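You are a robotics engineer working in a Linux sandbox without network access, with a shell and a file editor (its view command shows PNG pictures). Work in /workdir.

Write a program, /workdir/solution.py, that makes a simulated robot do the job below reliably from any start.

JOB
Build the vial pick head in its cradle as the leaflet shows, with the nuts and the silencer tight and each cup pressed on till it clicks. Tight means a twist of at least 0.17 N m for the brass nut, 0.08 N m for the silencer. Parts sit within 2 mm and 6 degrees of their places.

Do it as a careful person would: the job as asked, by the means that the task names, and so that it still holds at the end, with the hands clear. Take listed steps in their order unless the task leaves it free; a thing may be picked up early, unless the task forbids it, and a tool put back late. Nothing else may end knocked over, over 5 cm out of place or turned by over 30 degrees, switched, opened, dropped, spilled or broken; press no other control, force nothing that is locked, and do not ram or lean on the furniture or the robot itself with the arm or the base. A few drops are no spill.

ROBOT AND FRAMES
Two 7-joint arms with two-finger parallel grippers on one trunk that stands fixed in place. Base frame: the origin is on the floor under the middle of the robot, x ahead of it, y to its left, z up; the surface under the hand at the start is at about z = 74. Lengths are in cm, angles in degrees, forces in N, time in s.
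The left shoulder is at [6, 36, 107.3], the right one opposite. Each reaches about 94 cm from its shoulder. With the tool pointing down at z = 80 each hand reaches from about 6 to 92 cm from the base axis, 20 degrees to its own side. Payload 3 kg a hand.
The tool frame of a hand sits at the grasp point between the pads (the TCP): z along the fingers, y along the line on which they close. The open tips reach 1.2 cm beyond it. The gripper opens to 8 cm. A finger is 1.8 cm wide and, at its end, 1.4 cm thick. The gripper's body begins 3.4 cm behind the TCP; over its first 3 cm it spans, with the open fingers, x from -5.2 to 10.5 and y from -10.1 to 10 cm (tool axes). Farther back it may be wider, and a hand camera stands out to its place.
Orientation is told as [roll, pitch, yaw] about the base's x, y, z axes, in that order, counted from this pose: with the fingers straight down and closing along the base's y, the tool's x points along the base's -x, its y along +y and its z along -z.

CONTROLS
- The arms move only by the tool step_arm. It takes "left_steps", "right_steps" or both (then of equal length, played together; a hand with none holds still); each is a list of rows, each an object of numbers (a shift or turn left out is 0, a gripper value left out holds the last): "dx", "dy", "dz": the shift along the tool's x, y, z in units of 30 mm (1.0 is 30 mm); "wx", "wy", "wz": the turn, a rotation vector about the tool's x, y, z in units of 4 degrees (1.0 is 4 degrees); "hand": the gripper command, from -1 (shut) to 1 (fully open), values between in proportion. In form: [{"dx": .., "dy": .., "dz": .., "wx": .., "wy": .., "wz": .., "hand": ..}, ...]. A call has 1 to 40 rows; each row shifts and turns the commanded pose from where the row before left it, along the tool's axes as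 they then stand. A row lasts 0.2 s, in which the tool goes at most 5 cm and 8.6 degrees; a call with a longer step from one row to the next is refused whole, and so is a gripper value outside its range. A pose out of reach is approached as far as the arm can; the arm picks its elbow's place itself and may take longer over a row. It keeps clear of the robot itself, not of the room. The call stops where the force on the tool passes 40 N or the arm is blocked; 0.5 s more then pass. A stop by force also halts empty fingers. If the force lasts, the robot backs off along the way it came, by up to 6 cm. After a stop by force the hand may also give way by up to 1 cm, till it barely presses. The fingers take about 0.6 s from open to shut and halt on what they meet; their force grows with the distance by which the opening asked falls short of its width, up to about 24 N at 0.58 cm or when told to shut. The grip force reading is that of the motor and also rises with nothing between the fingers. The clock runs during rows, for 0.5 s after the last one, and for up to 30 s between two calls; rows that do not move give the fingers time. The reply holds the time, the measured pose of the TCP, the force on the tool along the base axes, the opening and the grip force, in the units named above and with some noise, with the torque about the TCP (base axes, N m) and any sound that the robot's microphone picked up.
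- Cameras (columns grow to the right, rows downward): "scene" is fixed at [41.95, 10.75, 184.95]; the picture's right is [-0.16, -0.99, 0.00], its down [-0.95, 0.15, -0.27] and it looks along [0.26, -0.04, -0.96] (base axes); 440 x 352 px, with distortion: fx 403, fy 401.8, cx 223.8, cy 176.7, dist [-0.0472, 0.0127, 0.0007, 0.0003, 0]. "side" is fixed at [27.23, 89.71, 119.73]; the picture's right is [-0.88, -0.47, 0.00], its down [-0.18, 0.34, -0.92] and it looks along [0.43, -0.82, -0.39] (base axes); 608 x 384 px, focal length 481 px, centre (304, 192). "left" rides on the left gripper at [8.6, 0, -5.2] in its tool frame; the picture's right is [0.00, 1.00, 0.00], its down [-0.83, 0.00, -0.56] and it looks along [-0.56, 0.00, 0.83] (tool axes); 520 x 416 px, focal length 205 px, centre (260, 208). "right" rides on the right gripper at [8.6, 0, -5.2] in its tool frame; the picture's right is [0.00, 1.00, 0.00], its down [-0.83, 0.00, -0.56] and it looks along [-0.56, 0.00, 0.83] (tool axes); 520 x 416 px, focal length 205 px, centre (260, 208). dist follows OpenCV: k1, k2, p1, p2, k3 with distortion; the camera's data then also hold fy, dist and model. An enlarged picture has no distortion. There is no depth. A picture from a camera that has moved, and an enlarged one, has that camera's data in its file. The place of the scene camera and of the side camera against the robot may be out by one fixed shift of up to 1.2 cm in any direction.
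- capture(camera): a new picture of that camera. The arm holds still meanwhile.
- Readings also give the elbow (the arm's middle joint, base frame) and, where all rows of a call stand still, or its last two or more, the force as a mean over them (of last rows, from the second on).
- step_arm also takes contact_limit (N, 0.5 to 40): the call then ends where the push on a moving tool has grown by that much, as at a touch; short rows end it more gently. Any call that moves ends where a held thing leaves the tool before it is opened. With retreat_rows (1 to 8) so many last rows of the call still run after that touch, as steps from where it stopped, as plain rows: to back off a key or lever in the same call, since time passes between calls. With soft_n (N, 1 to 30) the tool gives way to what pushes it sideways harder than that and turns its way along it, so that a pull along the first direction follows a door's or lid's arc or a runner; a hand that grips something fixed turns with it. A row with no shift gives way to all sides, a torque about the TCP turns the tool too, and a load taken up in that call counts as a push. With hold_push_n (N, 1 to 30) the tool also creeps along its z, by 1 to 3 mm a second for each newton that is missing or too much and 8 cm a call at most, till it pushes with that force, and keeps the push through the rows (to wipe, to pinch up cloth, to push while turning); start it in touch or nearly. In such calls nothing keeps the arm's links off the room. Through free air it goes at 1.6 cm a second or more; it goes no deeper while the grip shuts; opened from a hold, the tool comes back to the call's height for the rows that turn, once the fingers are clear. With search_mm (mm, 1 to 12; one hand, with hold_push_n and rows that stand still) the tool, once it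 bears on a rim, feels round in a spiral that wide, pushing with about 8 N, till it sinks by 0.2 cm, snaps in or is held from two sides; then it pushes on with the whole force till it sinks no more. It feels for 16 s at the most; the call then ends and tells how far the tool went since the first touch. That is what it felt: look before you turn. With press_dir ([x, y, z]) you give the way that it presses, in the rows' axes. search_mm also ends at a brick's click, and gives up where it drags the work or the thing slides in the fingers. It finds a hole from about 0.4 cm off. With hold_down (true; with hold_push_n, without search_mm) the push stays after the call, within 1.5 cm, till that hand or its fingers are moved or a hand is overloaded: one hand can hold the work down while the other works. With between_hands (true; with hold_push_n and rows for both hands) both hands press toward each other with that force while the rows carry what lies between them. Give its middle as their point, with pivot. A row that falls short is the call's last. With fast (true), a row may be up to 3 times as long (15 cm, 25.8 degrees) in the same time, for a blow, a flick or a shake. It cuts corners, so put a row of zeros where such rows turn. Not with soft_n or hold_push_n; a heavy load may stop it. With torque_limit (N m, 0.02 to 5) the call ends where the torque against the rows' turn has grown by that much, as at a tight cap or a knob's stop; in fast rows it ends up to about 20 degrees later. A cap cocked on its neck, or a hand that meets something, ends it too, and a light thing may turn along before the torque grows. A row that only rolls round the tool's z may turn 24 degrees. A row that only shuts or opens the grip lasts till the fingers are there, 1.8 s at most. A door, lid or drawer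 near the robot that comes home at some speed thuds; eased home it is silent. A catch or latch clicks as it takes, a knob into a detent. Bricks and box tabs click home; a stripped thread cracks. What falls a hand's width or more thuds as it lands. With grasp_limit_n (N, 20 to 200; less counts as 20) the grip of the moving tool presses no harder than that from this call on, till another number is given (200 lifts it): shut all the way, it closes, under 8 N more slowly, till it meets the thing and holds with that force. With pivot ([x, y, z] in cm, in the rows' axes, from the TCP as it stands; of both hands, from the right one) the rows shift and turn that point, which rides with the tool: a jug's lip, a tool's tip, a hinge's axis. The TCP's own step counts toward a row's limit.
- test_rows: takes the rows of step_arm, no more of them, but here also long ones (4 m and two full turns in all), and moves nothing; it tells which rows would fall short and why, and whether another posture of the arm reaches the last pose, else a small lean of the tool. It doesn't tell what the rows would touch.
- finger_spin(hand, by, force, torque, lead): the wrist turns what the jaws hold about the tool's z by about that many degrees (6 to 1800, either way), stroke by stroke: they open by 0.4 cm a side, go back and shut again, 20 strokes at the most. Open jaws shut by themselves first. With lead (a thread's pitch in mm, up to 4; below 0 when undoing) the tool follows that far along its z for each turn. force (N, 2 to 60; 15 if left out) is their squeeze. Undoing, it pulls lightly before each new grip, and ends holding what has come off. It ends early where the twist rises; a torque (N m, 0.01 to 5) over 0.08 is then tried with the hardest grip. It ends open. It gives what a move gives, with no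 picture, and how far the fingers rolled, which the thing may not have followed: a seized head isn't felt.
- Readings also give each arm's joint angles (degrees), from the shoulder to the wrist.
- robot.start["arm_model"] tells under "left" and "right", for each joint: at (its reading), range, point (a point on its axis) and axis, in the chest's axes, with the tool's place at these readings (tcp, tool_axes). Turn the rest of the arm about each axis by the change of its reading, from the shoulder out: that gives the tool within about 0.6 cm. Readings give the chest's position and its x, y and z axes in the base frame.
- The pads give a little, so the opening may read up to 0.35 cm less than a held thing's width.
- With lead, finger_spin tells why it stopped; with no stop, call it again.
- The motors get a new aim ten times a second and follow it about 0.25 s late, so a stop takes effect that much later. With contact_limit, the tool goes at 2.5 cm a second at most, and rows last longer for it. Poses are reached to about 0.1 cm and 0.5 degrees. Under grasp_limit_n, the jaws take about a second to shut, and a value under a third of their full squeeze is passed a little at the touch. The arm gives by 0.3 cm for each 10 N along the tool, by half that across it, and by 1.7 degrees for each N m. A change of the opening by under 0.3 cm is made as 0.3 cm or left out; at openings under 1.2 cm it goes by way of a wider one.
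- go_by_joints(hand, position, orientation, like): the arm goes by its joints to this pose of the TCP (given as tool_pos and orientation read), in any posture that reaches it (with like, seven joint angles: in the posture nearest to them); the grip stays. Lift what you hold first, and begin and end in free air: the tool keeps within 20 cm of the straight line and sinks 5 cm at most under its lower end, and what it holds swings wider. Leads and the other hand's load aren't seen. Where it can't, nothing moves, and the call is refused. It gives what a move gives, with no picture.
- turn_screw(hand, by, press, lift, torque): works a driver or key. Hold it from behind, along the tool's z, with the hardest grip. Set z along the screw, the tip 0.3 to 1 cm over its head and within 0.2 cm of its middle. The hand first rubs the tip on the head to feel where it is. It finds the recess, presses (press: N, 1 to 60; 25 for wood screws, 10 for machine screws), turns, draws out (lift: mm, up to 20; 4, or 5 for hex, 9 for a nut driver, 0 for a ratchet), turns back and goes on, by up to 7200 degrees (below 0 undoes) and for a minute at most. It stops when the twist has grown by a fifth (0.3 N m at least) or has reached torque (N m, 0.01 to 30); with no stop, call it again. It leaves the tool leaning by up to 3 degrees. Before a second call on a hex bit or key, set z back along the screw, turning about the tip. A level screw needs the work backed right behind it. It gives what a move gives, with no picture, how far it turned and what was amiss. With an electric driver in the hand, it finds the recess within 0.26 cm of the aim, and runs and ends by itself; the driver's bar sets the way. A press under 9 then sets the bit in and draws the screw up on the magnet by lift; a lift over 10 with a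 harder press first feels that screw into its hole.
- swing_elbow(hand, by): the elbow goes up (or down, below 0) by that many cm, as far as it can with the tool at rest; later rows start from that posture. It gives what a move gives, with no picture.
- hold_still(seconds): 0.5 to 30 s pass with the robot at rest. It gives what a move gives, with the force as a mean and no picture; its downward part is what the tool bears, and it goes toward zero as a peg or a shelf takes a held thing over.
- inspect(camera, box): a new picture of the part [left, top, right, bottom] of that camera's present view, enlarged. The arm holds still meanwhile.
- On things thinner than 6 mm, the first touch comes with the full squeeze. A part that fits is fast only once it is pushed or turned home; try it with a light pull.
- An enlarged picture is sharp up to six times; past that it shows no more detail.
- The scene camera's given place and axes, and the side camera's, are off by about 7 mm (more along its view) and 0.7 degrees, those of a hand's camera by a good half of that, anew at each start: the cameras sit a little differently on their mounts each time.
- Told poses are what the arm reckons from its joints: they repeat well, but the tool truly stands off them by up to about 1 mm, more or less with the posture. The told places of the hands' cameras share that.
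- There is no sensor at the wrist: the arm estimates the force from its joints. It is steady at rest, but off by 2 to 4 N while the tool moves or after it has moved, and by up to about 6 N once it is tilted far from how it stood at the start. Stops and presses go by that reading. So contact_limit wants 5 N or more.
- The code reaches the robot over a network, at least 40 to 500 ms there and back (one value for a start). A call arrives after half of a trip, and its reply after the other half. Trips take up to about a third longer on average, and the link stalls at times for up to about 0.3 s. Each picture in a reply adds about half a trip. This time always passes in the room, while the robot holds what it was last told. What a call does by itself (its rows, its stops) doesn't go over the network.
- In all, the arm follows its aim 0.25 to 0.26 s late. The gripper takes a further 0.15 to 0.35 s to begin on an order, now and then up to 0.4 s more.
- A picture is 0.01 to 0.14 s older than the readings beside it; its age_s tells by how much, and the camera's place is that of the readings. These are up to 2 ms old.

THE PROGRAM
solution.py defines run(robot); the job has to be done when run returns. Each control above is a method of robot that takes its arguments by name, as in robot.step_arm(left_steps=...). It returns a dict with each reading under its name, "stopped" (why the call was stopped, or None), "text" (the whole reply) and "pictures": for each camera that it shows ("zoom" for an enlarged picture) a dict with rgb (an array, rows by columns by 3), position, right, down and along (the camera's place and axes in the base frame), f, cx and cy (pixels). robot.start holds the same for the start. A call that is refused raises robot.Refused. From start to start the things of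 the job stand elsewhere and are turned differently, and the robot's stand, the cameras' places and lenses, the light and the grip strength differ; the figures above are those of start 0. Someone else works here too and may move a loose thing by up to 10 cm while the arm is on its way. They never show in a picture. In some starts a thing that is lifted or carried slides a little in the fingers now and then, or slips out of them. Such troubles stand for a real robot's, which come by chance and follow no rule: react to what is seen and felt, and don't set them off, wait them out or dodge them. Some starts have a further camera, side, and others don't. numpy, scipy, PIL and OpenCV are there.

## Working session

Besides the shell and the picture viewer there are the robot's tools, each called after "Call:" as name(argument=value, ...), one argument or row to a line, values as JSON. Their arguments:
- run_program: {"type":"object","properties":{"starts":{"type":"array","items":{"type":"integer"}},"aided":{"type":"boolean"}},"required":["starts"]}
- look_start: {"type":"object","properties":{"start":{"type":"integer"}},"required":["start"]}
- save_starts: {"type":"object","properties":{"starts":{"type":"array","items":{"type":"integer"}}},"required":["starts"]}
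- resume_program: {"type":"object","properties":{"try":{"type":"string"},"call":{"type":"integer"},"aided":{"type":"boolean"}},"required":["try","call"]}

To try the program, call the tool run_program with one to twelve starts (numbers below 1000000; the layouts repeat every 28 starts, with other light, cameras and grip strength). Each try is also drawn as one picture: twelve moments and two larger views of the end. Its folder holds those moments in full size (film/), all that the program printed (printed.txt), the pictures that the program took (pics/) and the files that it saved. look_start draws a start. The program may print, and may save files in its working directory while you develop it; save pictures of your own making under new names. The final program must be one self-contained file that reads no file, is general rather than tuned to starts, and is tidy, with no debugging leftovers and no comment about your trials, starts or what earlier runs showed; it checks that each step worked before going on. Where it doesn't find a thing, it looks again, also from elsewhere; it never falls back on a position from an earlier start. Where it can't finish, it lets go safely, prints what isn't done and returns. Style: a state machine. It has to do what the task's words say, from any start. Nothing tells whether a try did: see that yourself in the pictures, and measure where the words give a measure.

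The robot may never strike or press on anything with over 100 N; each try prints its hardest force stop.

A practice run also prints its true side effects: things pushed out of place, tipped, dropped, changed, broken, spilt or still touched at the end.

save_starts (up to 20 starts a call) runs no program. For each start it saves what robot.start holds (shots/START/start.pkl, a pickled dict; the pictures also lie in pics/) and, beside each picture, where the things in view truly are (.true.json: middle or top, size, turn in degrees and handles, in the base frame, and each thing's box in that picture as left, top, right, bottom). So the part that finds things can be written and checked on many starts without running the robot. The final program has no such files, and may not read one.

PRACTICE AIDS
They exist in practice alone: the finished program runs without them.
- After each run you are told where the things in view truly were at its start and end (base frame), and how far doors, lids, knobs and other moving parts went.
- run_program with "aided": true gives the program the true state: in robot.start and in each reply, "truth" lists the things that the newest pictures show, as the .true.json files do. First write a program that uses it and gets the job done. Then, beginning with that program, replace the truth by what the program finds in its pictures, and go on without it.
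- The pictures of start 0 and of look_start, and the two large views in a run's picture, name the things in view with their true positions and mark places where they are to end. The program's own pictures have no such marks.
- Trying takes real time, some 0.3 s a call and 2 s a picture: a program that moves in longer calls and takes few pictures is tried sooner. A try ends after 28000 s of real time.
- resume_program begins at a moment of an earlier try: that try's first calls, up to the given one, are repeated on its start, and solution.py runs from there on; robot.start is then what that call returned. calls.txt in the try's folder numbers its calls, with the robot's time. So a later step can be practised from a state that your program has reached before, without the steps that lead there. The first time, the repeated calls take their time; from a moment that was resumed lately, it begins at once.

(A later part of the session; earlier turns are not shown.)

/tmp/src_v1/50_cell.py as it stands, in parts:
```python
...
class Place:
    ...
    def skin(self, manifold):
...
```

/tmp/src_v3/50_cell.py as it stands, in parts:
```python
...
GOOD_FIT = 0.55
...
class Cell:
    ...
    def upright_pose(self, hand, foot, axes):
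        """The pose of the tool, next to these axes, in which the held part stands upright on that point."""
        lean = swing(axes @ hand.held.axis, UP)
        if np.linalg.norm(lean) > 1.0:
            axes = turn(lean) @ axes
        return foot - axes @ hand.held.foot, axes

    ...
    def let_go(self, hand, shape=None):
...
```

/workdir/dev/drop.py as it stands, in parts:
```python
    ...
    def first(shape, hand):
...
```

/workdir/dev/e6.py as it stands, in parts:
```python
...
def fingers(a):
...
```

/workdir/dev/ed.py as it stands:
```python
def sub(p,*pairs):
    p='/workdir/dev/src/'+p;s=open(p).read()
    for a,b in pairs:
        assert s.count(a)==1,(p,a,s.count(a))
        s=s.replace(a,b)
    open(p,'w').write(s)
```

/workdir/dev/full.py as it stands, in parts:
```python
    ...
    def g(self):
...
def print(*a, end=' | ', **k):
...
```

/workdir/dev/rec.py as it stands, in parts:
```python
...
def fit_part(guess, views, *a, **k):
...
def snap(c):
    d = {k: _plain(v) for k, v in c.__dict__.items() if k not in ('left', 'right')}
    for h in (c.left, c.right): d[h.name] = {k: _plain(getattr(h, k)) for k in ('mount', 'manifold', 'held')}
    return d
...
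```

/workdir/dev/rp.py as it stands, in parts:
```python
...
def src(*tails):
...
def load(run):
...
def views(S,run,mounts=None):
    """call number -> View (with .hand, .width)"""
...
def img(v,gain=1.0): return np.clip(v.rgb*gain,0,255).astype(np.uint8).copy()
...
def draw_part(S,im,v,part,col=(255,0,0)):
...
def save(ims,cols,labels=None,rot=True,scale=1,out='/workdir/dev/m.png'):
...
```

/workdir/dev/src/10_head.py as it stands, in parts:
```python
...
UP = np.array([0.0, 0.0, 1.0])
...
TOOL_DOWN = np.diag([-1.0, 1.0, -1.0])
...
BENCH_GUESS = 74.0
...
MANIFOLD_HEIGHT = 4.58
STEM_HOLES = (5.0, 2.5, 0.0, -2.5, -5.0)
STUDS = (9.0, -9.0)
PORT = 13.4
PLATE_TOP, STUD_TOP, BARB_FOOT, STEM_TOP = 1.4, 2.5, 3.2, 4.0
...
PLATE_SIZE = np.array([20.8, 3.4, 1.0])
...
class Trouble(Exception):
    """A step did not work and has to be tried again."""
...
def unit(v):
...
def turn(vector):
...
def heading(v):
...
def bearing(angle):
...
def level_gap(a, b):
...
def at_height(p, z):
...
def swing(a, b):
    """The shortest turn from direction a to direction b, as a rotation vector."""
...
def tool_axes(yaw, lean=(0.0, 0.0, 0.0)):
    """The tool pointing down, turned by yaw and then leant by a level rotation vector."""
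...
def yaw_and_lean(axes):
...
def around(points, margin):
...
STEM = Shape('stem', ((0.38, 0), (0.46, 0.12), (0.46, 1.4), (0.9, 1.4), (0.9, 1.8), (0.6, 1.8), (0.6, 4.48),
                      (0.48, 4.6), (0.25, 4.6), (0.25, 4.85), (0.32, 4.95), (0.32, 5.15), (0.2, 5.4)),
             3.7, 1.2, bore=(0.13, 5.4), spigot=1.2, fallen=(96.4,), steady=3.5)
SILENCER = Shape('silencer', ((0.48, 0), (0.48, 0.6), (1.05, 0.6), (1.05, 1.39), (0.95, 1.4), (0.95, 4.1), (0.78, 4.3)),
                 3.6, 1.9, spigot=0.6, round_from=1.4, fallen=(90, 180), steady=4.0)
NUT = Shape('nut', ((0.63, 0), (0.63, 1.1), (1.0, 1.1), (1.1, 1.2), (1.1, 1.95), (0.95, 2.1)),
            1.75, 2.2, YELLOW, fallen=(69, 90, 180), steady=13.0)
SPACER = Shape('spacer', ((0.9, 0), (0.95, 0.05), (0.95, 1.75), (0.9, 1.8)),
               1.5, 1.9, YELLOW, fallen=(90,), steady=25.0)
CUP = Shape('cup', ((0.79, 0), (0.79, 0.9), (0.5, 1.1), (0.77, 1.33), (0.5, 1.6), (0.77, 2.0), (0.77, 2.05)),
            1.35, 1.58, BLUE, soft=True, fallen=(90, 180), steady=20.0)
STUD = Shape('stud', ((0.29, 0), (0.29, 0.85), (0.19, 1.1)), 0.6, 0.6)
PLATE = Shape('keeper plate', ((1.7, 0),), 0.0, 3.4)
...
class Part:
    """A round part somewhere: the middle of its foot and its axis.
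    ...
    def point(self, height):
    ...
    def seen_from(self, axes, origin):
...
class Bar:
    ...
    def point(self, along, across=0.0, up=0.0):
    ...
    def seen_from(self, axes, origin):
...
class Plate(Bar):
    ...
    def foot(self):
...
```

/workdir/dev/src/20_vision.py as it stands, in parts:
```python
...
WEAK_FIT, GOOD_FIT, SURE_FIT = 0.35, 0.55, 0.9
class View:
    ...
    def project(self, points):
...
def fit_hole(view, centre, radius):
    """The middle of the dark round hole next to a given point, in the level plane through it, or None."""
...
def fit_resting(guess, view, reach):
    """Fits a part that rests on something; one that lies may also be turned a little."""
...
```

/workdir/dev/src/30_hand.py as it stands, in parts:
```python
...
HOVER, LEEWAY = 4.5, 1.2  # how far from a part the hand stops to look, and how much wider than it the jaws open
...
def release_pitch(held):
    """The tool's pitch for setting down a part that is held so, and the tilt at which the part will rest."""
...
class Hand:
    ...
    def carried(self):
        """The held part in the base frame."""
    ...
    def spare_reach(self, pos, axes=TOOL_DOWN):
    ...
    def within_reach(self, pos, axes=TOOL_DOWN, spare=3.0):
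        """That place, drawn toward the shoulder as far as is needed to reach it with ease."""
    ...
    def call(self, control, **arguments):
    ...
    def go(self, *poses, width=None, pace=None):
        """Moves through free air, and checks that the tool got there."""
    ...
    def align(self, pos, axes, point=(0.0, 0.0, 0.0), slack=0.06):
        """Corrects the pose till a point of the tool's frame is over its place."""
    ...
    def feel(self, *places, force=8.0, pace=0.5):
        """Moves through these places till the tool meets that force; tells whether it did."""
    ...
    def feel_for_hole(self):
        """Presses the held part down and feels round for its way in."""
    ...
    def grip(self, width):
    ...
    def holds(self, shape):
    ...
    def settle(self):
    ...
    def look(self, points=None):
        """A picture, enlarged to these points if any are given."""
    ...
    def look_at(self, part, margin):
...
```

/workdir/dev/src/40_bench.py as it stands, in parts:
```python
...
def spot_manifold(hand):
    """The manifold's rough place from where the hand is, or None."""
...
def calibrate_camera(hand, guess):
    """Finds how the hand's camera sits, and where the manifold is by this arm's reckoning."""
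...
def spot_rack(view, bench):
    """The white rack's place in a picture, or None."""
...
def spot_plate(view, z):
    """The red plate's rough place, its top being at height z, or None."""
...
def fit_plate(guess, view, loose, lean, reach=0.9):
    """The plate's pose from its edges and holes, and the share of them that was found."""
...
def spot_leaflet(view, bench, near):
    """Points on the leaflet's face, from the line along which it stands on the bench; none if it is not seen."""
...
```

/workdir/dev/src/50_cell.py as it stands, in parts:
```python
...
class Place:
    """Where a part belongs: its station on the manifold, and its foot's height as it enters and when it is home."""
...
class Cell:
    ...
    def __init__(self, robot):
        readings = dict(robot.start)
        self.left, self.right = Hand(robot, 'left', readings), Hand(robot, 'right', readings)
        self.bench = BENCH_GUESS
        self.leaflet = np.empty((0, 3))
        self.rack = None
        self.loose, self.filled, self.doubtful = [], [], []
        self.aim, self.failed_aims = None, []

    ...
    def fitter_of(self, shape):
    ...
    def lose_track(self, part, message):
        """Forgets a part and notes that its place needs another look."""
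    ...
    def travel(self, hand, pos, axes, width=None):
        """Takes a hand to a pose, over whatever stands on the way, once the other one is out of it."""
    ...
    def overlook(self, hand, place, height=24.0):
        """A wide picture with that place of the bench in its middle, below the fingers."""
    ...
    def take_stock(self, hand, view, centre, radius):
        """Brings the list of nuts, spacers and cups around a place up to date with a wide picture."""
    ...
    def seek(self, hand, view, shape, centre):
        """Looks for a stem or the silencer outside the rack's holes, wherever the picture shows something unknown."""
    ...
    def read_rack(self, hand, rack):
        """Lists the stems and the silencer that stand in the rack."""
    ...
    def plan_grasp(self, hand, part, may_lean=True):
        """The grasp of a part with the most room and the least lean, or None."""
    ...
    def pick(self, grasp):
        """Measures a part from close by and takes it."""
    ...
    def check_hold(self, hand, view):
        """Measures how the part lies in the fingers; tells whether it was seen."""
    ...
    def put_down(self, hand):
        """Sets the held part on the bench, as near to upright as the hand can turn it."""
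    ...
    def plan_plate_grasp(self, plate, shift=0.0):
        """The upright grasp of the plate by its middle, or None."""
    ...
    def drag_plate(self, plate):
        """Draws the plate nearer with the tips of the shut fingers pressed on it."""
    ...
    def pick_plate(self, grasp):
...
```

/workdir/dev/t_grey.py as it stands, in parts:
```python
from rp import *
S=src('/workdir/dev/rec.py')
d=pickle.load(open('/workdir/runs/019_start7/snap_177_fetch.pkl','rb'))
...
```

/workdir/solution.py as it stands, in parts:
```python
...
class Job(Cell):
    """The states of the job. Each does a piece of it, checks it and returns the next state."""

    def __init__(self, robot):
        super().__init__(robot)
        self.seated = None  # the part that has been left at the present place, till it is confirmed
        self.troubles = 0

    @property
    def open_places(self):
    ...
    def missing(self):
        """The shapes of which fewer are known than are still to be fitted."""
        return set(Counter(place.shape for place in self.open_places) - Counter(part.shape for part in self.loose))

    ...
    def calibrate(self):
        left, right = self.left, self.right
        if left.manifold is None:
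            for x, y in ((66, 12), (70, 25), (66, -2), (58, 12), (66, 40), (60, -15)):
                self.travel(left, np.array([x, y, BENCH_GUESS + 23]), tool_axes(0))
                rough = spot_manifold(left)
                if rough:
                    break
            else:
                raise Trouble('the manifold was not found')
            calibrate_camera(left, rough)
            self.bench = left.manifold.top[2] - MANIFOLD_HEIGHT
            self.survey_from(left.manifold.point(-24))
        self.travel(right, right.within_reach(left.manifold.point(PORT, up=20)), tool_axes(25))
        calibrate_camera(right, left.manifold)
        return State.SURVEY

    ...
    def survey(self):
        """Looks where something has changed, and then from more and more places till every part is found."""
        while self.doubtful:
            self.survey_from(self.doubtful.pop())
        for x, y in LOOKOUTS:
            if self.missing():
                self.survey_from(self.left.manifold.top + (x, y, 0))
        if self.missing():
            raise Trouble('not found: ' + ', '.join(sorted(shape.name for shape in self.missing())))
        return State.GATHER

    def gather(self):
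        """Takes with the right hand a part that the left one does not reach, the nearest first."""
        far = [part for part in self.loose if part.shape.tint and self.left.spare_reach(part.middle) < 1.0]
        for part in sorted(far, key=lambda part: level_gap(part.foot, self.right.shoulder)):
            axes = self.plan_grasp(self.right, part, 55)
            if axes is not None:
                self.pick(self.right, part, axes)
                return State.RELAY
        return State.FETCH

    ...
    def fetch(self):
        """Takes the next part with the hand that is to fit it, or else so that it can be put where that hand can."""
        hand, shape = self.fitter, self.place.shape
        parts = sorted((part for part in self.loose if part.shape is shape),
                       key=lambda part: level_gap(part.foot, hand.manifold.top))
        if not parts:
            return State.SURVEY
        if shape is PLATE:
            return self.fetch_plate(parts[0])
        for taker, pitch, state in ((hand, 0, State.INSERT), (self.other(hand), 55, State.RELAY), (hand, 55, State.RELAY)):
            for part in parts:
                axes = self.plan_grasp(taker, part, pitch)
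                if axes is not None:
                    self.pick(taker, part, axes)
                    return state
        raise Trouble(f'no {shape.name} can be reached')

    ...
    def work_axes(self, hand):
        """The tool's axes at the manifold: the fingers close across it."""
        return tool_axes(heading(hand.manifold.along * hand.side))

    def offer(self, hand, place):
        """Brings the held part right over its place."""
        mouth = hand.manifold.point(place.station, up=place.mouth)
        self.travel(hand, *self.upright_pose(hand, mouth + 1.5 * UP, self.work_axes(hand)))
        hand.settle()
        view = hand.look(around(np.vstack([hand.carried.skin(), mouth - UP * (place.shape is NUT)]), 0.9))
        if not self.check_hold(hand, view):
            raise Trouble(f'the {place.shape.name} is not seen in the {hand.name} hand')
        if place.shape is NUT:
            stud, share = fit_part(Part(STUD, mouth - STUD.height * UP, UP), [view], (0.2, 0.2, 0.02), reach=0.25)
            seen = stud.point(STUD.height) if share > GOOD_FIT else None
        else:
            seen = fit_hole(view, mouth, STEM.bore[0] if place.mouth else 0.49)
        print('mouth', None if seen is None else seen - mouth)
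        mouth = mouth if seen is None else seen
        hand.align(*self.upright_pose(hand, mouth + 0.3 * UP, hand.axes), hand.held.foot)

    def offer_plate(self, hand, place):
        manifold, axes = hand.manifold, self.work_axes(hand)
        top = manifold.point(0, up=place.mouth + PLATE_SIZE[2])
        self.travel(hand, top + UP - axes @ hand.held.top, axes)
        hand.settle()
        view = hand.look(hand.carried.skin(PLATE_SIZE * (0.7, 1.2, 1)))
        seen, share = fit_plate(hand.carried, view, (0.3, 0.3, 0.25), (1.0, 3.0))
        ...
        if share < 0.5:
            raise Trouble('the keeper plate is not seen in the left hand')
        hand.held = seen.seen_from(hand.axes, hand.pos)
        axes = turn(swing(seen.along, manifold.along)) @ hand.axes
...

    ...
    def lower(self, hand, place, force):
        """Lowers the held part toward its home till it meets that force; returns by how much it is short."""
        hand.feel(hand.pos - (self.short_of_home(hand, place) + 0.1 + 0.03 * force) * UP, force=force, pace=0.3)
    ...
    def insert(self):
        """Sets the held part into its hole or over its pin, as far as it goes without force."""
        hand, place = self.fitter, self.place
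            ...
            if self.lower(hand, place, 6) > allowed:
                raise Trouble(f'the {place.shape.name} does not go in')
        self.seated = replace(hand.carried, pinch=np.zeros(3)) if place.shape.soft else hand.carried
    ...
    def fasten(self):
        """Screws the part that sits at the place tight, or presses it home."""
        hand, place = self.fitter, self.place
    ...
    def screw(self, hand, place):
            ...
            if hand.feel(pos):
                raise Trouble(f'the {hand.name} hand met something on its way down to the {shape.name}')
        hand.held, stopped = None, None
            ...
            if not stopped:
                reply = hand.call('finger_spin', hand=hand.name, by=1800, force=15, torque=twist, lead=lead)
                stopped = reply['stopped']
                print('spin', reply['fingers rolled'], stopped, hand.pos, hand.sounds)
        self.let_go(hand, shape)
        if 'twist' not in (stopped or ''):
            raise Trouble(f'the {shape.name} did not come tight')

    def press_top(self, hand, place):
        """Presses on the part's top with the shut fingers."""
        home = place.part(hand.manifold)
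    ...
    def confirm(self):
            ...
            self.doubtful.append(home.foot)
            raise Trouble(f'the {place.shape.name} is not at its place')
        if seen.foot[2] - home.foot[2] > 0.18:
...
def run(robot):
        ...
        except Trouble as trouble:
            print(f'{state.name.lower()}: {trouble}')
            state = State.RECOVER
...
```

```bash
cd /workdir/dev && cat > src/60_job.py <<'E'


# ---------------------------------------------------------------- the job

class State(Enum):
    CALIBRATE = auto()
    SURVEY = auto()
    GATHER = auto()
    RELAY = auto()
    FETCH = auto()
    INSERT = auto()
    FASTEN = auto()
    CONFIRM = auto()
    RECOVER = auto()
    FINISH = auto()
    DONE = auto()


# The places in the order of the leaflet.
PLACES = [*(Place(STEM, station, 0.0, -1.4) for station in STEM_HOLES),
          Place(PLATE, 0.0, STEM_TOP, PLATE_TOP - PLATE_SIZE[2]),
          *(Place(NUT, station, STUD_TOP, PLATE_TOP) for station in STUDS),
          Place(SILENCER, PORT, 0.0, -0.75),
          *(Place(SPACER, station, STEM_TOP, PLATE_TOP) for station in STEM_HOLES),
          *(Place(CUP, station, STEM_TOP, BARB_FOOT) for station in STEM_HOLES)]
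THREADS = {NUT: (1.0, 0.25), SILENCER: (0.907, 0.13)}  # pitch in mm, twist to tighten to
LOOKOUTS = ((-3, -27), (-1, 24), (-12, 0), (8, -18), (-10, -38), (8, 10), (-10, 34), (8, 30))  # from the manifold
MOST_TROUBLES, MOST_STEPS = 12, 120  # without a further part being fitted


class Job(Cell):
    """The states of the job. Each does a piece of it, checks it and returns the next state."""

    def __init__(self, robot):
        super().__init__(robot)
        self.seated = None  # the part that has been left at the present place, till it is confirmed
        self.troubles = self.steps = 0
        self.remarks = []

    @property
    def open_places(self):
        return [place for place in PLACES if place not in self.filled]

    @property
    def place(self):
        return self.open_places[0]

    @property
    def fitter(self):
        return self.fitter_of(self.place.shape)

    @property
    def holder(self):
        return next((hand for hand in (self.left, self.right) if hand.held), None)

    def missing(self):
        """The shapes of which fewer are known than are still to be fitted."""
        return set(Counter(place.shape for place in self.open_places) - Counter(part.shape for part in self.loose))

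    def step(self, state):
        """Runs a state and returns the next one."""
        self.steps += 1
        if self.troubles > MOST_TROUBLES or self.steps > MOST_STEPS:
            state = State.FINISH
        try:
            return getattr(self, state.name.lower())()
        except Trouble as trouble:
            print(f'{state.name.lower()}: {trouble}')
            self.troubles += 1
            self.failed_aims.append(self.aim)
            return State.RECOVER

    # ---- getting ready

    def calibrate(self):
        left, right = self.left, self.right
        if left.manifold is None:
            for x, y in ((66, 12), (70, 25), (66, -2), (58, 12), (66, 40), (60, -15)):
                self.travel(left, np.array([x, y, BENCH_GUESS + 23]), tool_axes(0))
                rough = spot_manifold(left)
                if rough:
                    break
            else:
                raise Trouble('the manifold was not found')
            calibrate_camera(left, rough)
            self.bench = left.manifold.top[2] - MANIFOLD_HEIGHT
            self.survey_from(left.manifold.point(-24))
        self.travel(right, right.within_reach(left.manifold.point(PORT, up=20)), tool_axes(25))
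        calibrate_camera(right, left.manifold)
        return State.SURVEY

    def survey_from(self, place):
        hand = self.right if place[1] < 0 else self.left
        view = self.overlook(hand, place)
        if not len(self.leaflet):
            self.leaflet = spot_leaflet(view, self.bench, self.left.manifold.top)
        if PLATE in self.missing() and (plate := spot_plate(view, self.bench + PLATE_SIZE[2])):
            self.loose.append(plate)
        if self.missing() & {STEM, SILENCER} and (rack := spot_rack(view, self.bench)):
            self.read_rack(hand, rack)
        self.take_stock(hand, view, place, 35)
        for shape in self.missing() & {STEM, SILENCER} if self.rack else ():
            self.seek(hand, view, shape, place)

    def search(self):
        """Looks where something has changed, and then from more and more places till every part is found."""
        while self.doubtful:
            self.survey_from(self.doubtful.pop())
        for x, y in LOOKOUTS:
            if self.missing():
                self.survey_from(self.left.manifold.top + (x, y, 0))

    def survey(self):
        self.search()
        if all(part.shape is not self.place.shape for part in self.loose):
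            raise Trouble(f'no {self.place.shape.name} was found')
        return State.GATHER

    def gather(self):
        """Takes with the right hand a part that the left one does not reach, the nearest first."""
        far = [part for part in self.loose if part.shape.tint and self.left.spare_reach(part.middle) < 1.0]
        for part in sorted(far, key=lambda part: level_gap(part.foot, self.right.shoulder)):
            if grasp := self.plan_grasp(self.right, part):
                self.pick(grasp)
                return State.RELAY
        return State.FETCH

    def relay(self):
        self.put_down(self.holder)
        return State.SURVEY

    # ---- the leaflet's steps

    def fetch(self):
        """Takes the next part with the hand that is to fit it, or else so that it can be put where that hand can."""
        shape = self.place.shape
        parts = sorted((part for part in self.loose if part.shape is shape),
                       key=lambda part: level_gap(part.foot, self.left.manifold.top))
        if not parts:
            return State.SURVEY
        if shape is PLATE:
            return self.fetch_plate(parts[0])
        for part in parts:
            if grasp := self.plan_grasp(self.fitter, part, may_lean=False):
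                self.pick(grasp)
                return State.INSERT
        grasps = [grasp for hand in (self.left, self.right) for part in parts if (grasp := self.plan_grasp(hand, part))]
        if not grasps:
            self.lose_track(parts[0], f'no {shape.name} can be reached')
        self.pick(min(grasps, key=lambda grasp: grasp.cost))
        return State.RELAY

    def fetch_plate(self, plate):
        if grasp := self.plan_plate_grasp(plate):
            self.pick_plate(grasp)
            return State.INSERT
        self.drag_plate(plate)
        self.loose.remove(plate)
        self.doubtful.append(plate.foot)
        return State.SURVEY

    def work_axes(self, hand):
        """The tool's axes at the manifold: the fingers close across it."""
        return tool_axes(heading(hand.manifold.along * hand.side))

    def upright_pose(self, hand, foot, axes):
        """The pose of the tool, next to these axes, in which the held part stands upright on that point."""
        lean = swing(axes @ hand.held.axis, UP)
        if np.linalg.norm(lean) > 1.0:
            axes = turn(lean) @ axes
        return foot - axes @ hand.held.foot, axes

    def offer(self, hand, place):
        """Brings the held part right over its place."""
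        mouth = hand.manifold.point(place.station, up=place.mouth)
        self.travel(hand, *self.upright_pose(hand, mouth + 1.5 * UP, self.work_axes(hand)))
        hand.settle()
        view = hand.look(around(np.vstack([hand.carried.skin(), mouth - UP * (place.shape is NUT)]), 0.9))
        if not self.check_hold(hand, view):
            raise Trouble(f'the {place.shape.name} is not seen in the {hand.name} hand')
        if place.shape is NUT:
            stud, share = fit_part(Part(STUD, mouth - STUD.height * UP, UP), [view], (0.2, 0.2, 0.02), reach=0.25)
            seen = stud.point(STUD.height) if share > GOOD_FIT else None
        else:
            seen = fit_hole(view, mouth, STEM.bore[0] if place.mouth else 0.49)
        print('mouth', None if seen is None else seen - mouth)
        mouth = mouth if seen is None else seen
        hand.align(*self.upright_pose(hand, mouth + 0.3 * UP, hand.axes), hand.held.foot)

    def offer_plate(self, hand, place):
        manifold, axes = hand.manifold, self.work_axes(hand)
        top = manifold.point(0, up=place.mouth + PLATE_SIZE[2])
        self.travel(hand, top + UP - axes @ hand.held.top, axes)
        hand.settle()
        view = hand.look(hand.carried.skin(PLATE_SIZE * (0.7, 1.2, 1)))
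        seen, share = fit_plate(hand.carried, view, (0.3, 0.3, 0.25), (1.0, 3.0))
        print('plate', hand.axes.T @ (seen.top - hand.carried.top), seen.along, round(share, 2))
        if share < 0.5:
            raise Trouble('the keeper plate is not seen in the left hand')
        hand.held = seen.seen_from(hand.axes, hand.pos)
        axes = turn(swing(seen.along, manifold.along)) @ hand.axes
        hand.align(top + 0.2 * UP - axes @ hand.held.top, axes, hand.held.top)

    def short_of_home(self, hand, place):
        return hand.carried.foot[2] - hand.manifold.top[2] - place.home

    def lower(self, hand, place, force):
        """Lowers the held part toward its home till it meets that force; returns by how much it is short."""
        hand.feel(hand.pos - (self.short_of_home(hand, place) + 0.1 + 0.03 * force) * UP, force=force, pace=0.3)
        print('short', round(self.short_of_home(hand, place), 2))
        return self.short_of_home(hand, place)

    def insert(self):
        """Sets the held part into its hole or over its pin, as far as it goes without force."""
        hand, place = self.fitter, self.place
        (self.offer_plate if place.shape is PLATE else self.offer)(hand, place)
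        loose_fit = place.shape in (STEM, PLATE, SPACER)
        allowed = 0.3 if loose_fit else place.mouth - place.home - 0.15
        hand.sounds = ''
        if self.lower(hand, place, 8 if loose_fit else 6) > allowed:
            hand.feel_for_hole()
            if self.lower(hand, place, 6) > allowed:
                raise Trouble(f'the {place.shape.name} does not go in')
        self.seated = replace(hand.carried, pinch=np.zeros(3)) if place.shape.soft else hand.carried
        if place.shape not in THREADS:
            hand.let_go()
        return State.CONFIRM if loose_fit else State.FASTEN

    def fasten(self):
        """Screws the part that sits at the place tight, or presses it home."""
        hand, place = self.fitter, self.place
        if place.shape in THREADS:
            self.screw(hand, place)
            return State.CONFIRM
        for _ in range(3):
            self.press_top(hand, place)
            if place.shape is not CUP or 'snap' in hand.sounds or 'click' in hand.sounds:
                return State.CONFIRM
        self.remarks.append(f'the cup at {place.station:+} cm was not heard to click')
        return State.CONFIRM

    def screw(self, hand, place):
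        shape, (lead, twist) = place.shape, THREADS[place.shape]
        height = place.part(hand.manifold).point(shape.grip_height)[2] + 0.1
        if not hand.held:
            pos = self.seated.point(shape.grip_height)
            self.travel(hand, pos + 3 * UP, self.work_axes(hand), shape.grip_width + LEEWAY)
            if hand.feel(pos):
                raise Trouble(f'the {hand.name} hand met something on its way down to the {shape.name}')
        hand.held, hand.span = None, shape.grip_width
        for _ in range(5):
            reply = hand.call('finger_spin', hand=hand.name, by=1800, force=15, torque=twist, lead=lead)
            print('spin', reply['fingers rolled'], reply['stopped'], hand.pos, hand.sounds)
            if reply['stopped']:
                break
            hand.align(at_height(self.seated.foot, height), tool_axes(yaw_and_lean(hand.axes)[0]), slack=0.15)
        hand.let_go()
        if 'twist' not in (reply['stopped'] or ''):
            raise Trouble(f'the {shape.name} did not come tight')
        self.tightened = True

    def press_top(self, hand, place):
        """Presses on the part's top with the shut fingers."""
        home = place.part(hand.manifold)
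        top = home.top if place.shape is PLATE else at_height(self.seated.foot, home.point(place.shape.height)[2])
        if level_gap(hand.pos, top) > 0.5:
            self.travel(hand, top + 4 * UP, self.work_axes(hand))
        hand.grip(0.0)
        hand.go((at_height(top, max(top[2], self.seated.skin()[:, 2].max()) + 1.6), self.work_axes(hand)))
        hand.feel(top, force=32, pace=0.3)
        print('pressed', hand.pos - top, hand.readings[hand.name + '_force'], hand.sounds)
        hand.go((hand.pos + 2.5 * UP, hand.axes), width=4.0)

    def measure(self, hand, place):
        """The part at a place as a picture shows it, and how well it fits."""
        home = place.part(hand.manifold)
        if place.shape is PLATE:
            view = hand.look(home.skin(PLATE_SIZE * (0.7, 1.2, 1)))
            seen, share = fit_plate(home, view, (0.1, 0.1, 0.3), (0.5, 1.0), 0.0)
            share += 0.15  # the stems hide some of its edges
        else:
            view = hand.look_at(home, 0.8)
            seen, share = fit_part(home, [view], (0.04, 0.04, 0.15))
            if share < 0.85:
                high = fit_part(home, [view], (0.04, 0.04, 0.6), 2.0, 0.9, hand.axes[:, 0])
                seen, share = high if high[1] > share + 0.1 else (seen, share)
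        print('confirm', place.shape.name, place.station, seen.foot - home.foot, round(share, 2))
        return seen, share

    def confirm(self):
        """Checks in a picture that the part is home. A poor picture counts only if the part is nowhere else."""
        hand, place = self.fitter, self.place
        home, (seen, share) = place.part(hand.manifold), self.measure(hand, place)
        for twist in (0, 60):
            if share < GOOD_FIT:
                axes = turn(UP * twist * hand.side) @ self.work_axes(hand)
                above = at_height(home.foot, hand.manifold.top[2] + 8)
                self.travel(hand, hand.within_reach(above, axes, 0.5), axes, 5.0)
                hand.settle()
                seen, share = max((seen, share), self.measure(hand, place), key=lambda fit: fit[1])
        if share < GOOD_FIT:
            self.doubtful.append(home.foot)
            self.search()
            if share < WEAK_FIT or place.shape not in self.missing():
                self.seated, self.tightened = None, False
                raise Trouble(f'the {place.shape.name} is not at its place')
        self.seated = seen
        if seen.foot[2] - home.foot[2] > 0.2 or (place.shape in THREADS and not self.tightened):
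            self.troubles += 2
            return State.FASTEN
        self.filled.append(place)
        self.seated, self.tightened, self.troubles, self.steps, self.failed_aims = None, False, 0, 0, []
        return State.FETCH if self.open_places else State.FINISH

    # ---- when something has gone wrong, and at the end

    def back_off(self, hand):
        """Leaves a part that sits at its place, notes whether the hand has lost its part, and lifts the hand clear."""
        if hand.held and self.seated:
            hand.let_go()
        if hand.held:
            hand.settle()
        if hand.held and not hand.holds(hand.held.shape):
            hand.held = None
            self.doubtful.append(hand.pos)
        if hand.pos[2] < self.bench + 12:
            if not hand.held:
                hand.grip(min(hand.width + LEEWAY, 8.0))
            hand.go((hand.within_reach(hand.pos + 3 * UP, hand.axes, 0.0), hand.axes), pace=1.0)

    def recover(self):
        """Gets the hands clear and goes on from what they hold; a hold that fails twice is taken anew."""
        for hand in (self.left, self.right):
            self.back_off(hand)
        if self.right.manifold is None:
            return State.CALIBRATE
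        if self.seated:
            return State.CONFIRM
        hand = self.holder
        if hand is None:
            return State.SURVEY
        fits = hand is self.fitter and hand.held.shape is self.place.shape
        upright = hand.held.shape is PLATE or hand.held.axis[2] < -0.95
        return State.INSERT if fits and upright and self.troubles % 2 else State.RELAY

    def finish(self):
        """Sets down what is still held, takes the hands clear and tells what is not done."""
        for hand in sorted((self.left, self.right), key=lambda hand: hand.pos[2]):
            for action in (self.back_off, self.put_down, self.put_back, self.park):
                try:
                    if hand.held or action in (self.back_off, self.park):
                        action(hand)
                except Trouble as trouble:
                    self.remarks.append(str(trouble))
        for place in self.open_places:
            print(f'not done: the {place.shape.name} at {place.station:+} cm along the manifold')
        for remark in self.remarks:
            print(f'note: {remark}')
        print(f'{len(self.filled)} of {len(PLACES)} parts are fitted.')
        return State.DONE


def run(robot):
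    job, state = Job(robot), State.CALIBRATE
    while state is not State.DONE:
        state = job.step(state)
E
python3 - <<'E'
import sys;sys.path.insert(0,'/workdir/dev')
from ed import sub
sub('60_job.py',("        self.troubles = self.steps = 0\n","        self.tightened = False\n        self.troubles = self.steps = 0\n"))
sub('50_cell.py',("self.aim, self.failed_aims = None, []","self.aim, self.failed_aims = ('', UP, TOOL_DOWN), []"))
s=open('/workdir/dev/rec.py').read()
s=s.replace("if k not in ('left', 'right')}","if k not in ('left', 'right', 'aim', 'failed_aims')}").replace("('mount', 'manifold', 'held')}","('mount', 'manifold', 'held', 'span')}")
open('/workdir/dev/rec.py','w').write(s)
E
cat > fallen.py <<'E'

def _exp(self):
    L, R = self.left, self.right
    # forget what the drop test moved
    self.loose = [p for p in self.loose if not p.sunk]
    self.doubtful = [np.array([66., 8, 74]), np.array([72., 42, 74]), np.array([70., 26, 74])]
    self.search()
    print('LOOSE', [(p.shape.name, np.round(p.foot, 1).tolist(), round(p.tilt)) for p in self.loose if p.shape is not PLATE])
    for shape in (CUP, SILENCER, NUT, STEM):
        for _ in range(4):
            fallen = [p for p in self.loose if p.shape is shape and not p.upright]
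            if not fallen: break
            grasps = [g for h in (L, R) if (g := self.plan_grasp(h, fallen[0]))]
            print('\nRIGHT', shape.name, [(g.hand.name, round(g.cost, 1), yaw_and_lean(g.axes)) for g in grasps])
            if not grasps: break
            try:
                self.pick(min(grasps, key=lambda g: g.cost)); print(REC.n, 'release', release_pitch(self.holder.held))
                self.put_down(self.holder)
            except Trouble as t:
                print('TROUBLE', REC.n, t); self.failed_aims.append(self.aim)
                for h in (L, R): self.back_off(h)
                if self.holder: self.put_down(self.holder)
            self.search()
    self.overlook(L, np.array([66., 10, 74]))
    return State.DONE
Job.fetch = _exp
E
./build.sh dev/rec.py dev/snap.py dev/fallen.py dev/full.py
```

```text
1926 solution.py
```

Call:
resume_program(
  try="020_start7",
  call=249,
  aided=true,
)

```text
start 7: the program ran to its end; ended at 1071 s after 129 calls; force stops 0; side effects: none; picture: runs/021_start7/film.png
truly, at the start (base frame, cm): red keeper plate middle [88.5, 35.2, 74.5], turned -94.0 degrees; cup stem middle [61.9, 40.2, 77.1], turned -90.0 degrees; yellow spacer middle [57.4, -1.5, 74.9], turned -122.0 degrees; cup stem middle [61.9, 36.4, 77.1], turned -90.0 degrees; yellow spacer middle [75.7, -14.6, 74.9], turned -113.0 degrees; cup stem middle [61.9, 32.6, 77.1], turned -90.0 degrees; yellow spacer middle [63.3, -21.3, 74.9], turned -94.0 degrees; cup stem middle [62.0, 28.8, 77.1], turned -90.0 degrees; yellow spacer middle [58.9, -19.7, 74.9], turned -80.0 degrees; cup stem middle [62.0, 25.0, 77.1], turned -90.0 degrees; yellow spacer middle [57.8, -24.1, 74.9], turned -66.0 degrees;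 silencer middle [61.9, 44.0, 77.1], turned -90.0 degrees; suction cup middle [62.0, -13.2, 75.0], turned -64.0 degrees; suction cup middle [65.7, -12.0, 75.0], turned -105.0 degrees; suction cup middle [69.9, -13.3, 75.0], turned -67.0 degrees; suction cup middle [74.5, -24.3, 75.0], turned -69.0 degrees
truly, at the end (base frame, cm): red keeper plate middle [88.5, 35.2, 74.5], turned -94.0 degrees; cup stem middle [62.1, -1.1, 76.7], turned -90.0 degrees; yellow spacer middle [57.4, -1.5, 74.9], turned -122.0 degrees; cup stem middle [66.6, 26.0, 74.8], turned -69.0 degrees; yellow spacer middle [66.6, 2.0, 74.9], turned -113.0 degrees; cup stem middle [61.9, 32.6, 77.1], turned -90.0 degrees; yellow spacer middle [68.1, 6.5, 74.9], turned -94.0 degrees; cup stem middle [62.0, 28.8, 77.1], turned -90.0 degrees; yellow spacer middle [58.9, -19.7, 74.9], turned -80.0 degrees; cup stem middle [62.0, 25.0, 77.1], turned -90.0 degrees; yellow spacer middle [80.6, 56.1, 74.9], turned 64.0 degrees; silencer middle [63.5, 8.1, 76.1], turned -169.0 degrees; suction cup middle [62.0, -13.2, 75.0], turned -64.0 degrees; suction cup middle [65.7, -12.0, 75.0], turned -105.0 degrees; suction cup middle [62.1, 3.5, 75.0], turned -65.0 degrees; suction cup middle [59.0, 9.5, 75.0], turned -68.0 degrees
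filled 0 ong the manifold | not done: the cup at -2.5 cm along the manifold | not done: the cup at -5.0 cm along the manifold | note: there is no free spot on the bench | 0 of 19 parts are fitted. | calls 129 cpu 419 {'step_arm': (50, 173), 'capture': (9, 10), 'inspect': (53, 237), 'hold_still': (17, 57)} |
```

```bash
cd /workdir && cat runs/021_start7/log.txt
```

```text
[0 469s fetch] note nut [75.13 43.58 75.12] 180 -62 0.95 | note spacer [80.67 56.16 74.97] 0 165 1.0 | note cup [67.94 47.85 74.86] 90 140 0.89 | note stem [73.43 28.97 74.85] 95 -54 0.43 | note stem [51.58 46.19 74.84] 96 3 0.35 | note stem [52.8  40.03 74.88] 97 -104 0.37 | note stem [52.76  6.42 76.77] 0 -125 0.23 | note stem [68.18 48.64 74.87] 96 79 0.36 | note stem [72.68 22.34 74.88] 97 79 0.4 | note stem [59.28 40.86 74.85] 96 91 0.38 | note stem [73.06 12.87 76.77] 0 26 0.32 | note silencer [72.83 29.31 75.13] 90 -62 0.64 | note stem [66.63 26.03 74.84] 96 66 0.59 | note stem [54.06 51.59 74.87] 97 -102 0.3 | note stem [53.17 54.77 76.77] 0 55 0.36 | note stem [72.64 22.79 74.87] 96 -81 0.48 | note stem [61.56 28.41 74.86] 96 -27 0.32 | note stem [61.51 45.11 76.44] 95 173 0.32 | note stem [59.56 37.66 78.37] 0 42 0.27 | note stem [61.26 34.04 76.77] 0 65 0.26 | note stem [66.58 25.95 74.87] 97 66 0.59 | note stem [49.78 26.69 74.86] 96 76 0.32 | note stem [53.14 30.42 74.89] 98 87 0.33 | note stem [72.47 27.3  74.87] 97 87 0.55 | note stem [62.33 25.26 76.78] 0 9 0.68 | note stem [72.14 12.01 76.76] 0 172 0.32 | note stem [70.46  8.18 74.86] 96 87 0.34 | note stem [ 52.26 -11.77  74.87] 96 -175 0.35 | note stem [ 58.55 -19.69  76.77] 0 15 0.46 | note stem [69.5  -6.85 76.77] 0 89 0.49 | note stem [61.99 -1.16 76.77] 0 -167 0.76 | note spacer [66.64  2.11 74.97] 0 -151 1.0 | note stem [66.59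 26.05 74.85] 96 65 0.7 | LOOSE [('spacer', [57.4, -1.6, 74.1], 0), ('spacer', [58.9, -19.7, 74.1], 0), ('cup', [62.0, -13.2, 74.1], 0), ('cup', [65.7, -12.0, 74.1], 0), ('spacer', [68.0, 6.5, 74.1], 0), ('cup', [62.0, 3.4, 74.1], 0), ('cup', [59.0, 9.5, 74.1], 0), ('spacer', [66.6, 2.0, 74.1], 0), ('nut', [57.5, 5.0, 74.1], 0), ('nut', [75.1, 43.6, 76.2], 180), ('spacer', [80.7, 56.2, 74.1], 0), ('cup', [68.7, 47.2, 74.9], 90), ('silencer', [71.8, 31.2, 75.1], 90), ('stem', [62.0, -1.2, 74.1], 0), ('stem', [62.0, 25.0, 74.5], 0), ('stem', [62.0, 28.8, 74.5], 0), ('stem', [62.0, 32.6, 74.5], 0), ('stem', [65.5, 23.6, 75.2], 96)] | 
RIGHT cup [('left', np.float64(5.3), (np.float64(-39.61123412099165), array([-12.75, -15.41,   0.  ])))] | pick cup 89 1.0 | 59 release (np.float64(52.0), 0) | hold [-0.04 -0.01 -0.03] 16.8 1.0 | 
RIGHT silencer [('left', np.float64(11.3), (np.float64(-61.97689677261366), array([ 3.53,  1.88, -0.  ])))] | pick silencer 90 0.81 | 73 release (np.float64(3.8043291956657868), 90) | hold [ 0.01 -0.01  0.03] 90.0 0.64 | note silencer [62.56 14.71 75.05] 88 -144 0.94 | 
RIGHT silencer [('left', np.float64(6.0), (np.float64(-143.77276785609314), array([ 26.  , -35.49,   0.  ]))), ('right', np.float64(6.0), (np.float64(-143.77276785609314), array([ 26.  , -35.49,   0.  ])))] | pick silencer 87 0.76 | 91 release (np.float64(-42.788387067743656), 0) | note spacer [68.11  6.51 74.93] 0 -58 0.72 | note spacer [66.68  1.95 74.93] 0 -74 1.0 | hold [ 0.   -0.01  0.07] 0.3 0.64 | 
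RIGHT nut [('left', np.float64(9.3), (np.float64(-59.999999999999986), array([-13.86,  -8.  ,   0.  ])))] | pick nut 180 1.0 | 106 release (np.float64(52.0), 90) | TROUBLE 106 there is no free spot on the bench | fetch: there is no free spot on the bench | [108 1010s recover] [110 1015s relay] relay: there is no free spot on the bench | [110 1015s recover] [112 1021s relay] relay: there is no free spot on the bench | [112 1021s recover] [114 1027s relay] relay: there is no free spot on the bench | [114 1027s recover] [115 1030s relay] relay: there is no free spot on the bench | [115 1030s recover] [116 1033s relay] relay: there is no free spot on the bench | [116 1033s recover] [117 1037s relay] relay: there is no free spot on the bench | [117 1037s recover] [118 1040s relay] relay: there is no free spot on the bench | [118 1040s recover] [119 1044s relay] relay: there is no free spot on the bench | [119 1044s recover] [120 1047s relay] relay: there is no free spot on the bench | [120 1047s recover] [121 1050s relay] relay: there is no free spot on the bench | [121 1050s recover] [122 1052s relay] relay: there is no free spot on the bench | [122 1052s finish] not done: the stem at +5.0 cm along the manifold | not done: the stem at +2.5 cm along the manifold | not done: the stem at +0.0 cm along the manifold | not done: the stem at -2.5 cm along the manifold | not done: the stem at -5.0 cm along the manifold | not done: the keeper plate at +0.0 cm along the manifold | not done: the nut at +9.0 cm along the manifold | not done: the nut at -9.0 cm along the manifold | not done: the silencer at +13.4 cm along the manifold | not done: the spacer at +5.0 cm along the manifold | not done: the spacer at +2.5 cm along the manifold | not done: the spacer at +0.0 cm along the manifold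 | not done: the spacer at -2.5 cm along the manifold | not done: the spacer at -5.0 cm along the manifold | not done: the cup at +5.0 cm along the manifold | not done: the cup at +2.5 cm along the manifold | not done: the cup at +0.0 cm along the manifold | not done: the cup at -2.5 cm along the manifold | not done: the cup at -5.0 cm along the manifold | note: there is no free spot on the bench | 0 of 19 parts are fitted. | calls 129 cpu 419 {'step_arm': (50, 173), 'capture': (9, 10), 'inspect': (53, 237), 'hold_still': (17, 57)} | 
```

```bash
cd /workdir/dev && python3 rp.py 021_start7 -t -n 1-58 | grep -v step_a | awk '{printf "%s %s; ", $1,$2}'; cat > t_fit.py <<'E'
from rp import *
S=src('/workdir/dev/rec.py')
d=pickle.load(open('/workdir/runs/019_start7/snap_177_fetch.pkl','rb'))
M={h:np.array(d[h]['mount'][1]) for h in('left','right')}
V=views(S,'021_start7',M)
stem=S.Part(S.STEM,np.array([65.5,23.6,75.15]),S.unit([np.cos(np.radians(65.5)),np.sin(np.radians(65.5)),-.11]))
sil=S.Part(S.SILENCER,np.array([71.8,31.2,75.1]),S.bearing(-62))
ims=[];lab=[]
for i,v in V.items():
  for p in (stem,sil):
    u=v.project(p.middle)
    if v.f>400 and (abs(u-v.size/2)<90).all() and i<74:
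        q,s=S.fit_resting(p,v,0.8);im=img(v,1.2);S0=im.copy();draw_part(S,im,v,q);ims.append(im);lab.append(f'{i} {s:.2f}')
print(lab);save(ims,3,lab)
E
python3 t_fit.py
```

```text
2 capture; 3 inspect; 4 inspect; 5 inspect; 6 inspect; 7 inspect; 8 inspect; 9 inspect; 10 inspect; 11 inspect; 12 inspect; 13 inspect; 14 inspect; 15 inspect; 16 inspect; 18 capture; 19 inspect; 20 inspect; 21 inspect; 22 inspect; 23 inspect; 24 inspect; 25 inspect; 26 inspect; 27 inspect; 28 inspect; 30 capture; 31 inspect; 32 inspect; 33 inspect; 34 inspect; 35 inspect; 36 inspect; 37 inspect; 38 inspect; 39 inspect; 40 inspect; 43 capture; 44 inspect; 45 inspect; 46 inspect; 49 capture; 50 inspect; 51 inspect; 52 inspect; 53 inspect; 55 869s; 56 inspect; Traceback (most recent call last):
  File "/workdir/dev/t_fit.py", line 13, in <module>
    q,s=S.fit_resting(p,v,0.8);im=img(v,1.2);S0=im.copy();draw_part(S,im,v,q);ims.append(im);lab.append(f'{i} {s:.2f}')
        ~~~~~~~~~~~~~^^^^^^^^^
  File "/tmp/sol.py", line 668, in fit_resting
    return fit_part(guess, [view], (1, 1, 0.05), np.array([10.0, 1.5]), reach)
  File "/tmp/sol.py", line 1850, in fit_part
    p, share = _fit(guess, views, *a, **k); FITS.append((REC.n, views[-1], guess, p, share)); return p, share
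                                                         ^^^
NameError: name 'REC' is not defined. Did you mean: 'Rec'?
```

View /workdir/dev/m.png

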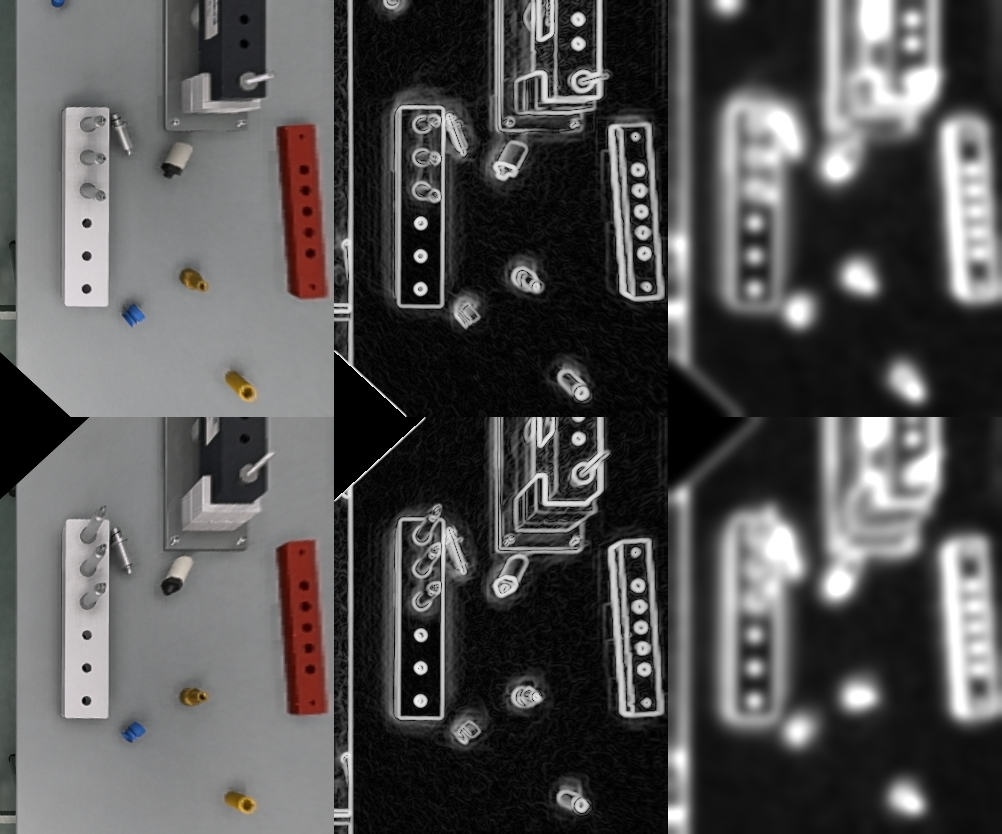

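```bash
cd /workdir/dev && sed -i "s#S=src('/workdir/dev/rec.py')#S=src()#" t_fit.py && python3 t_fit.py
```

```text
['8 0.69', '16 0.69', '19 0.65', '33 0.53', '36 0.84', '70 0.81']
```

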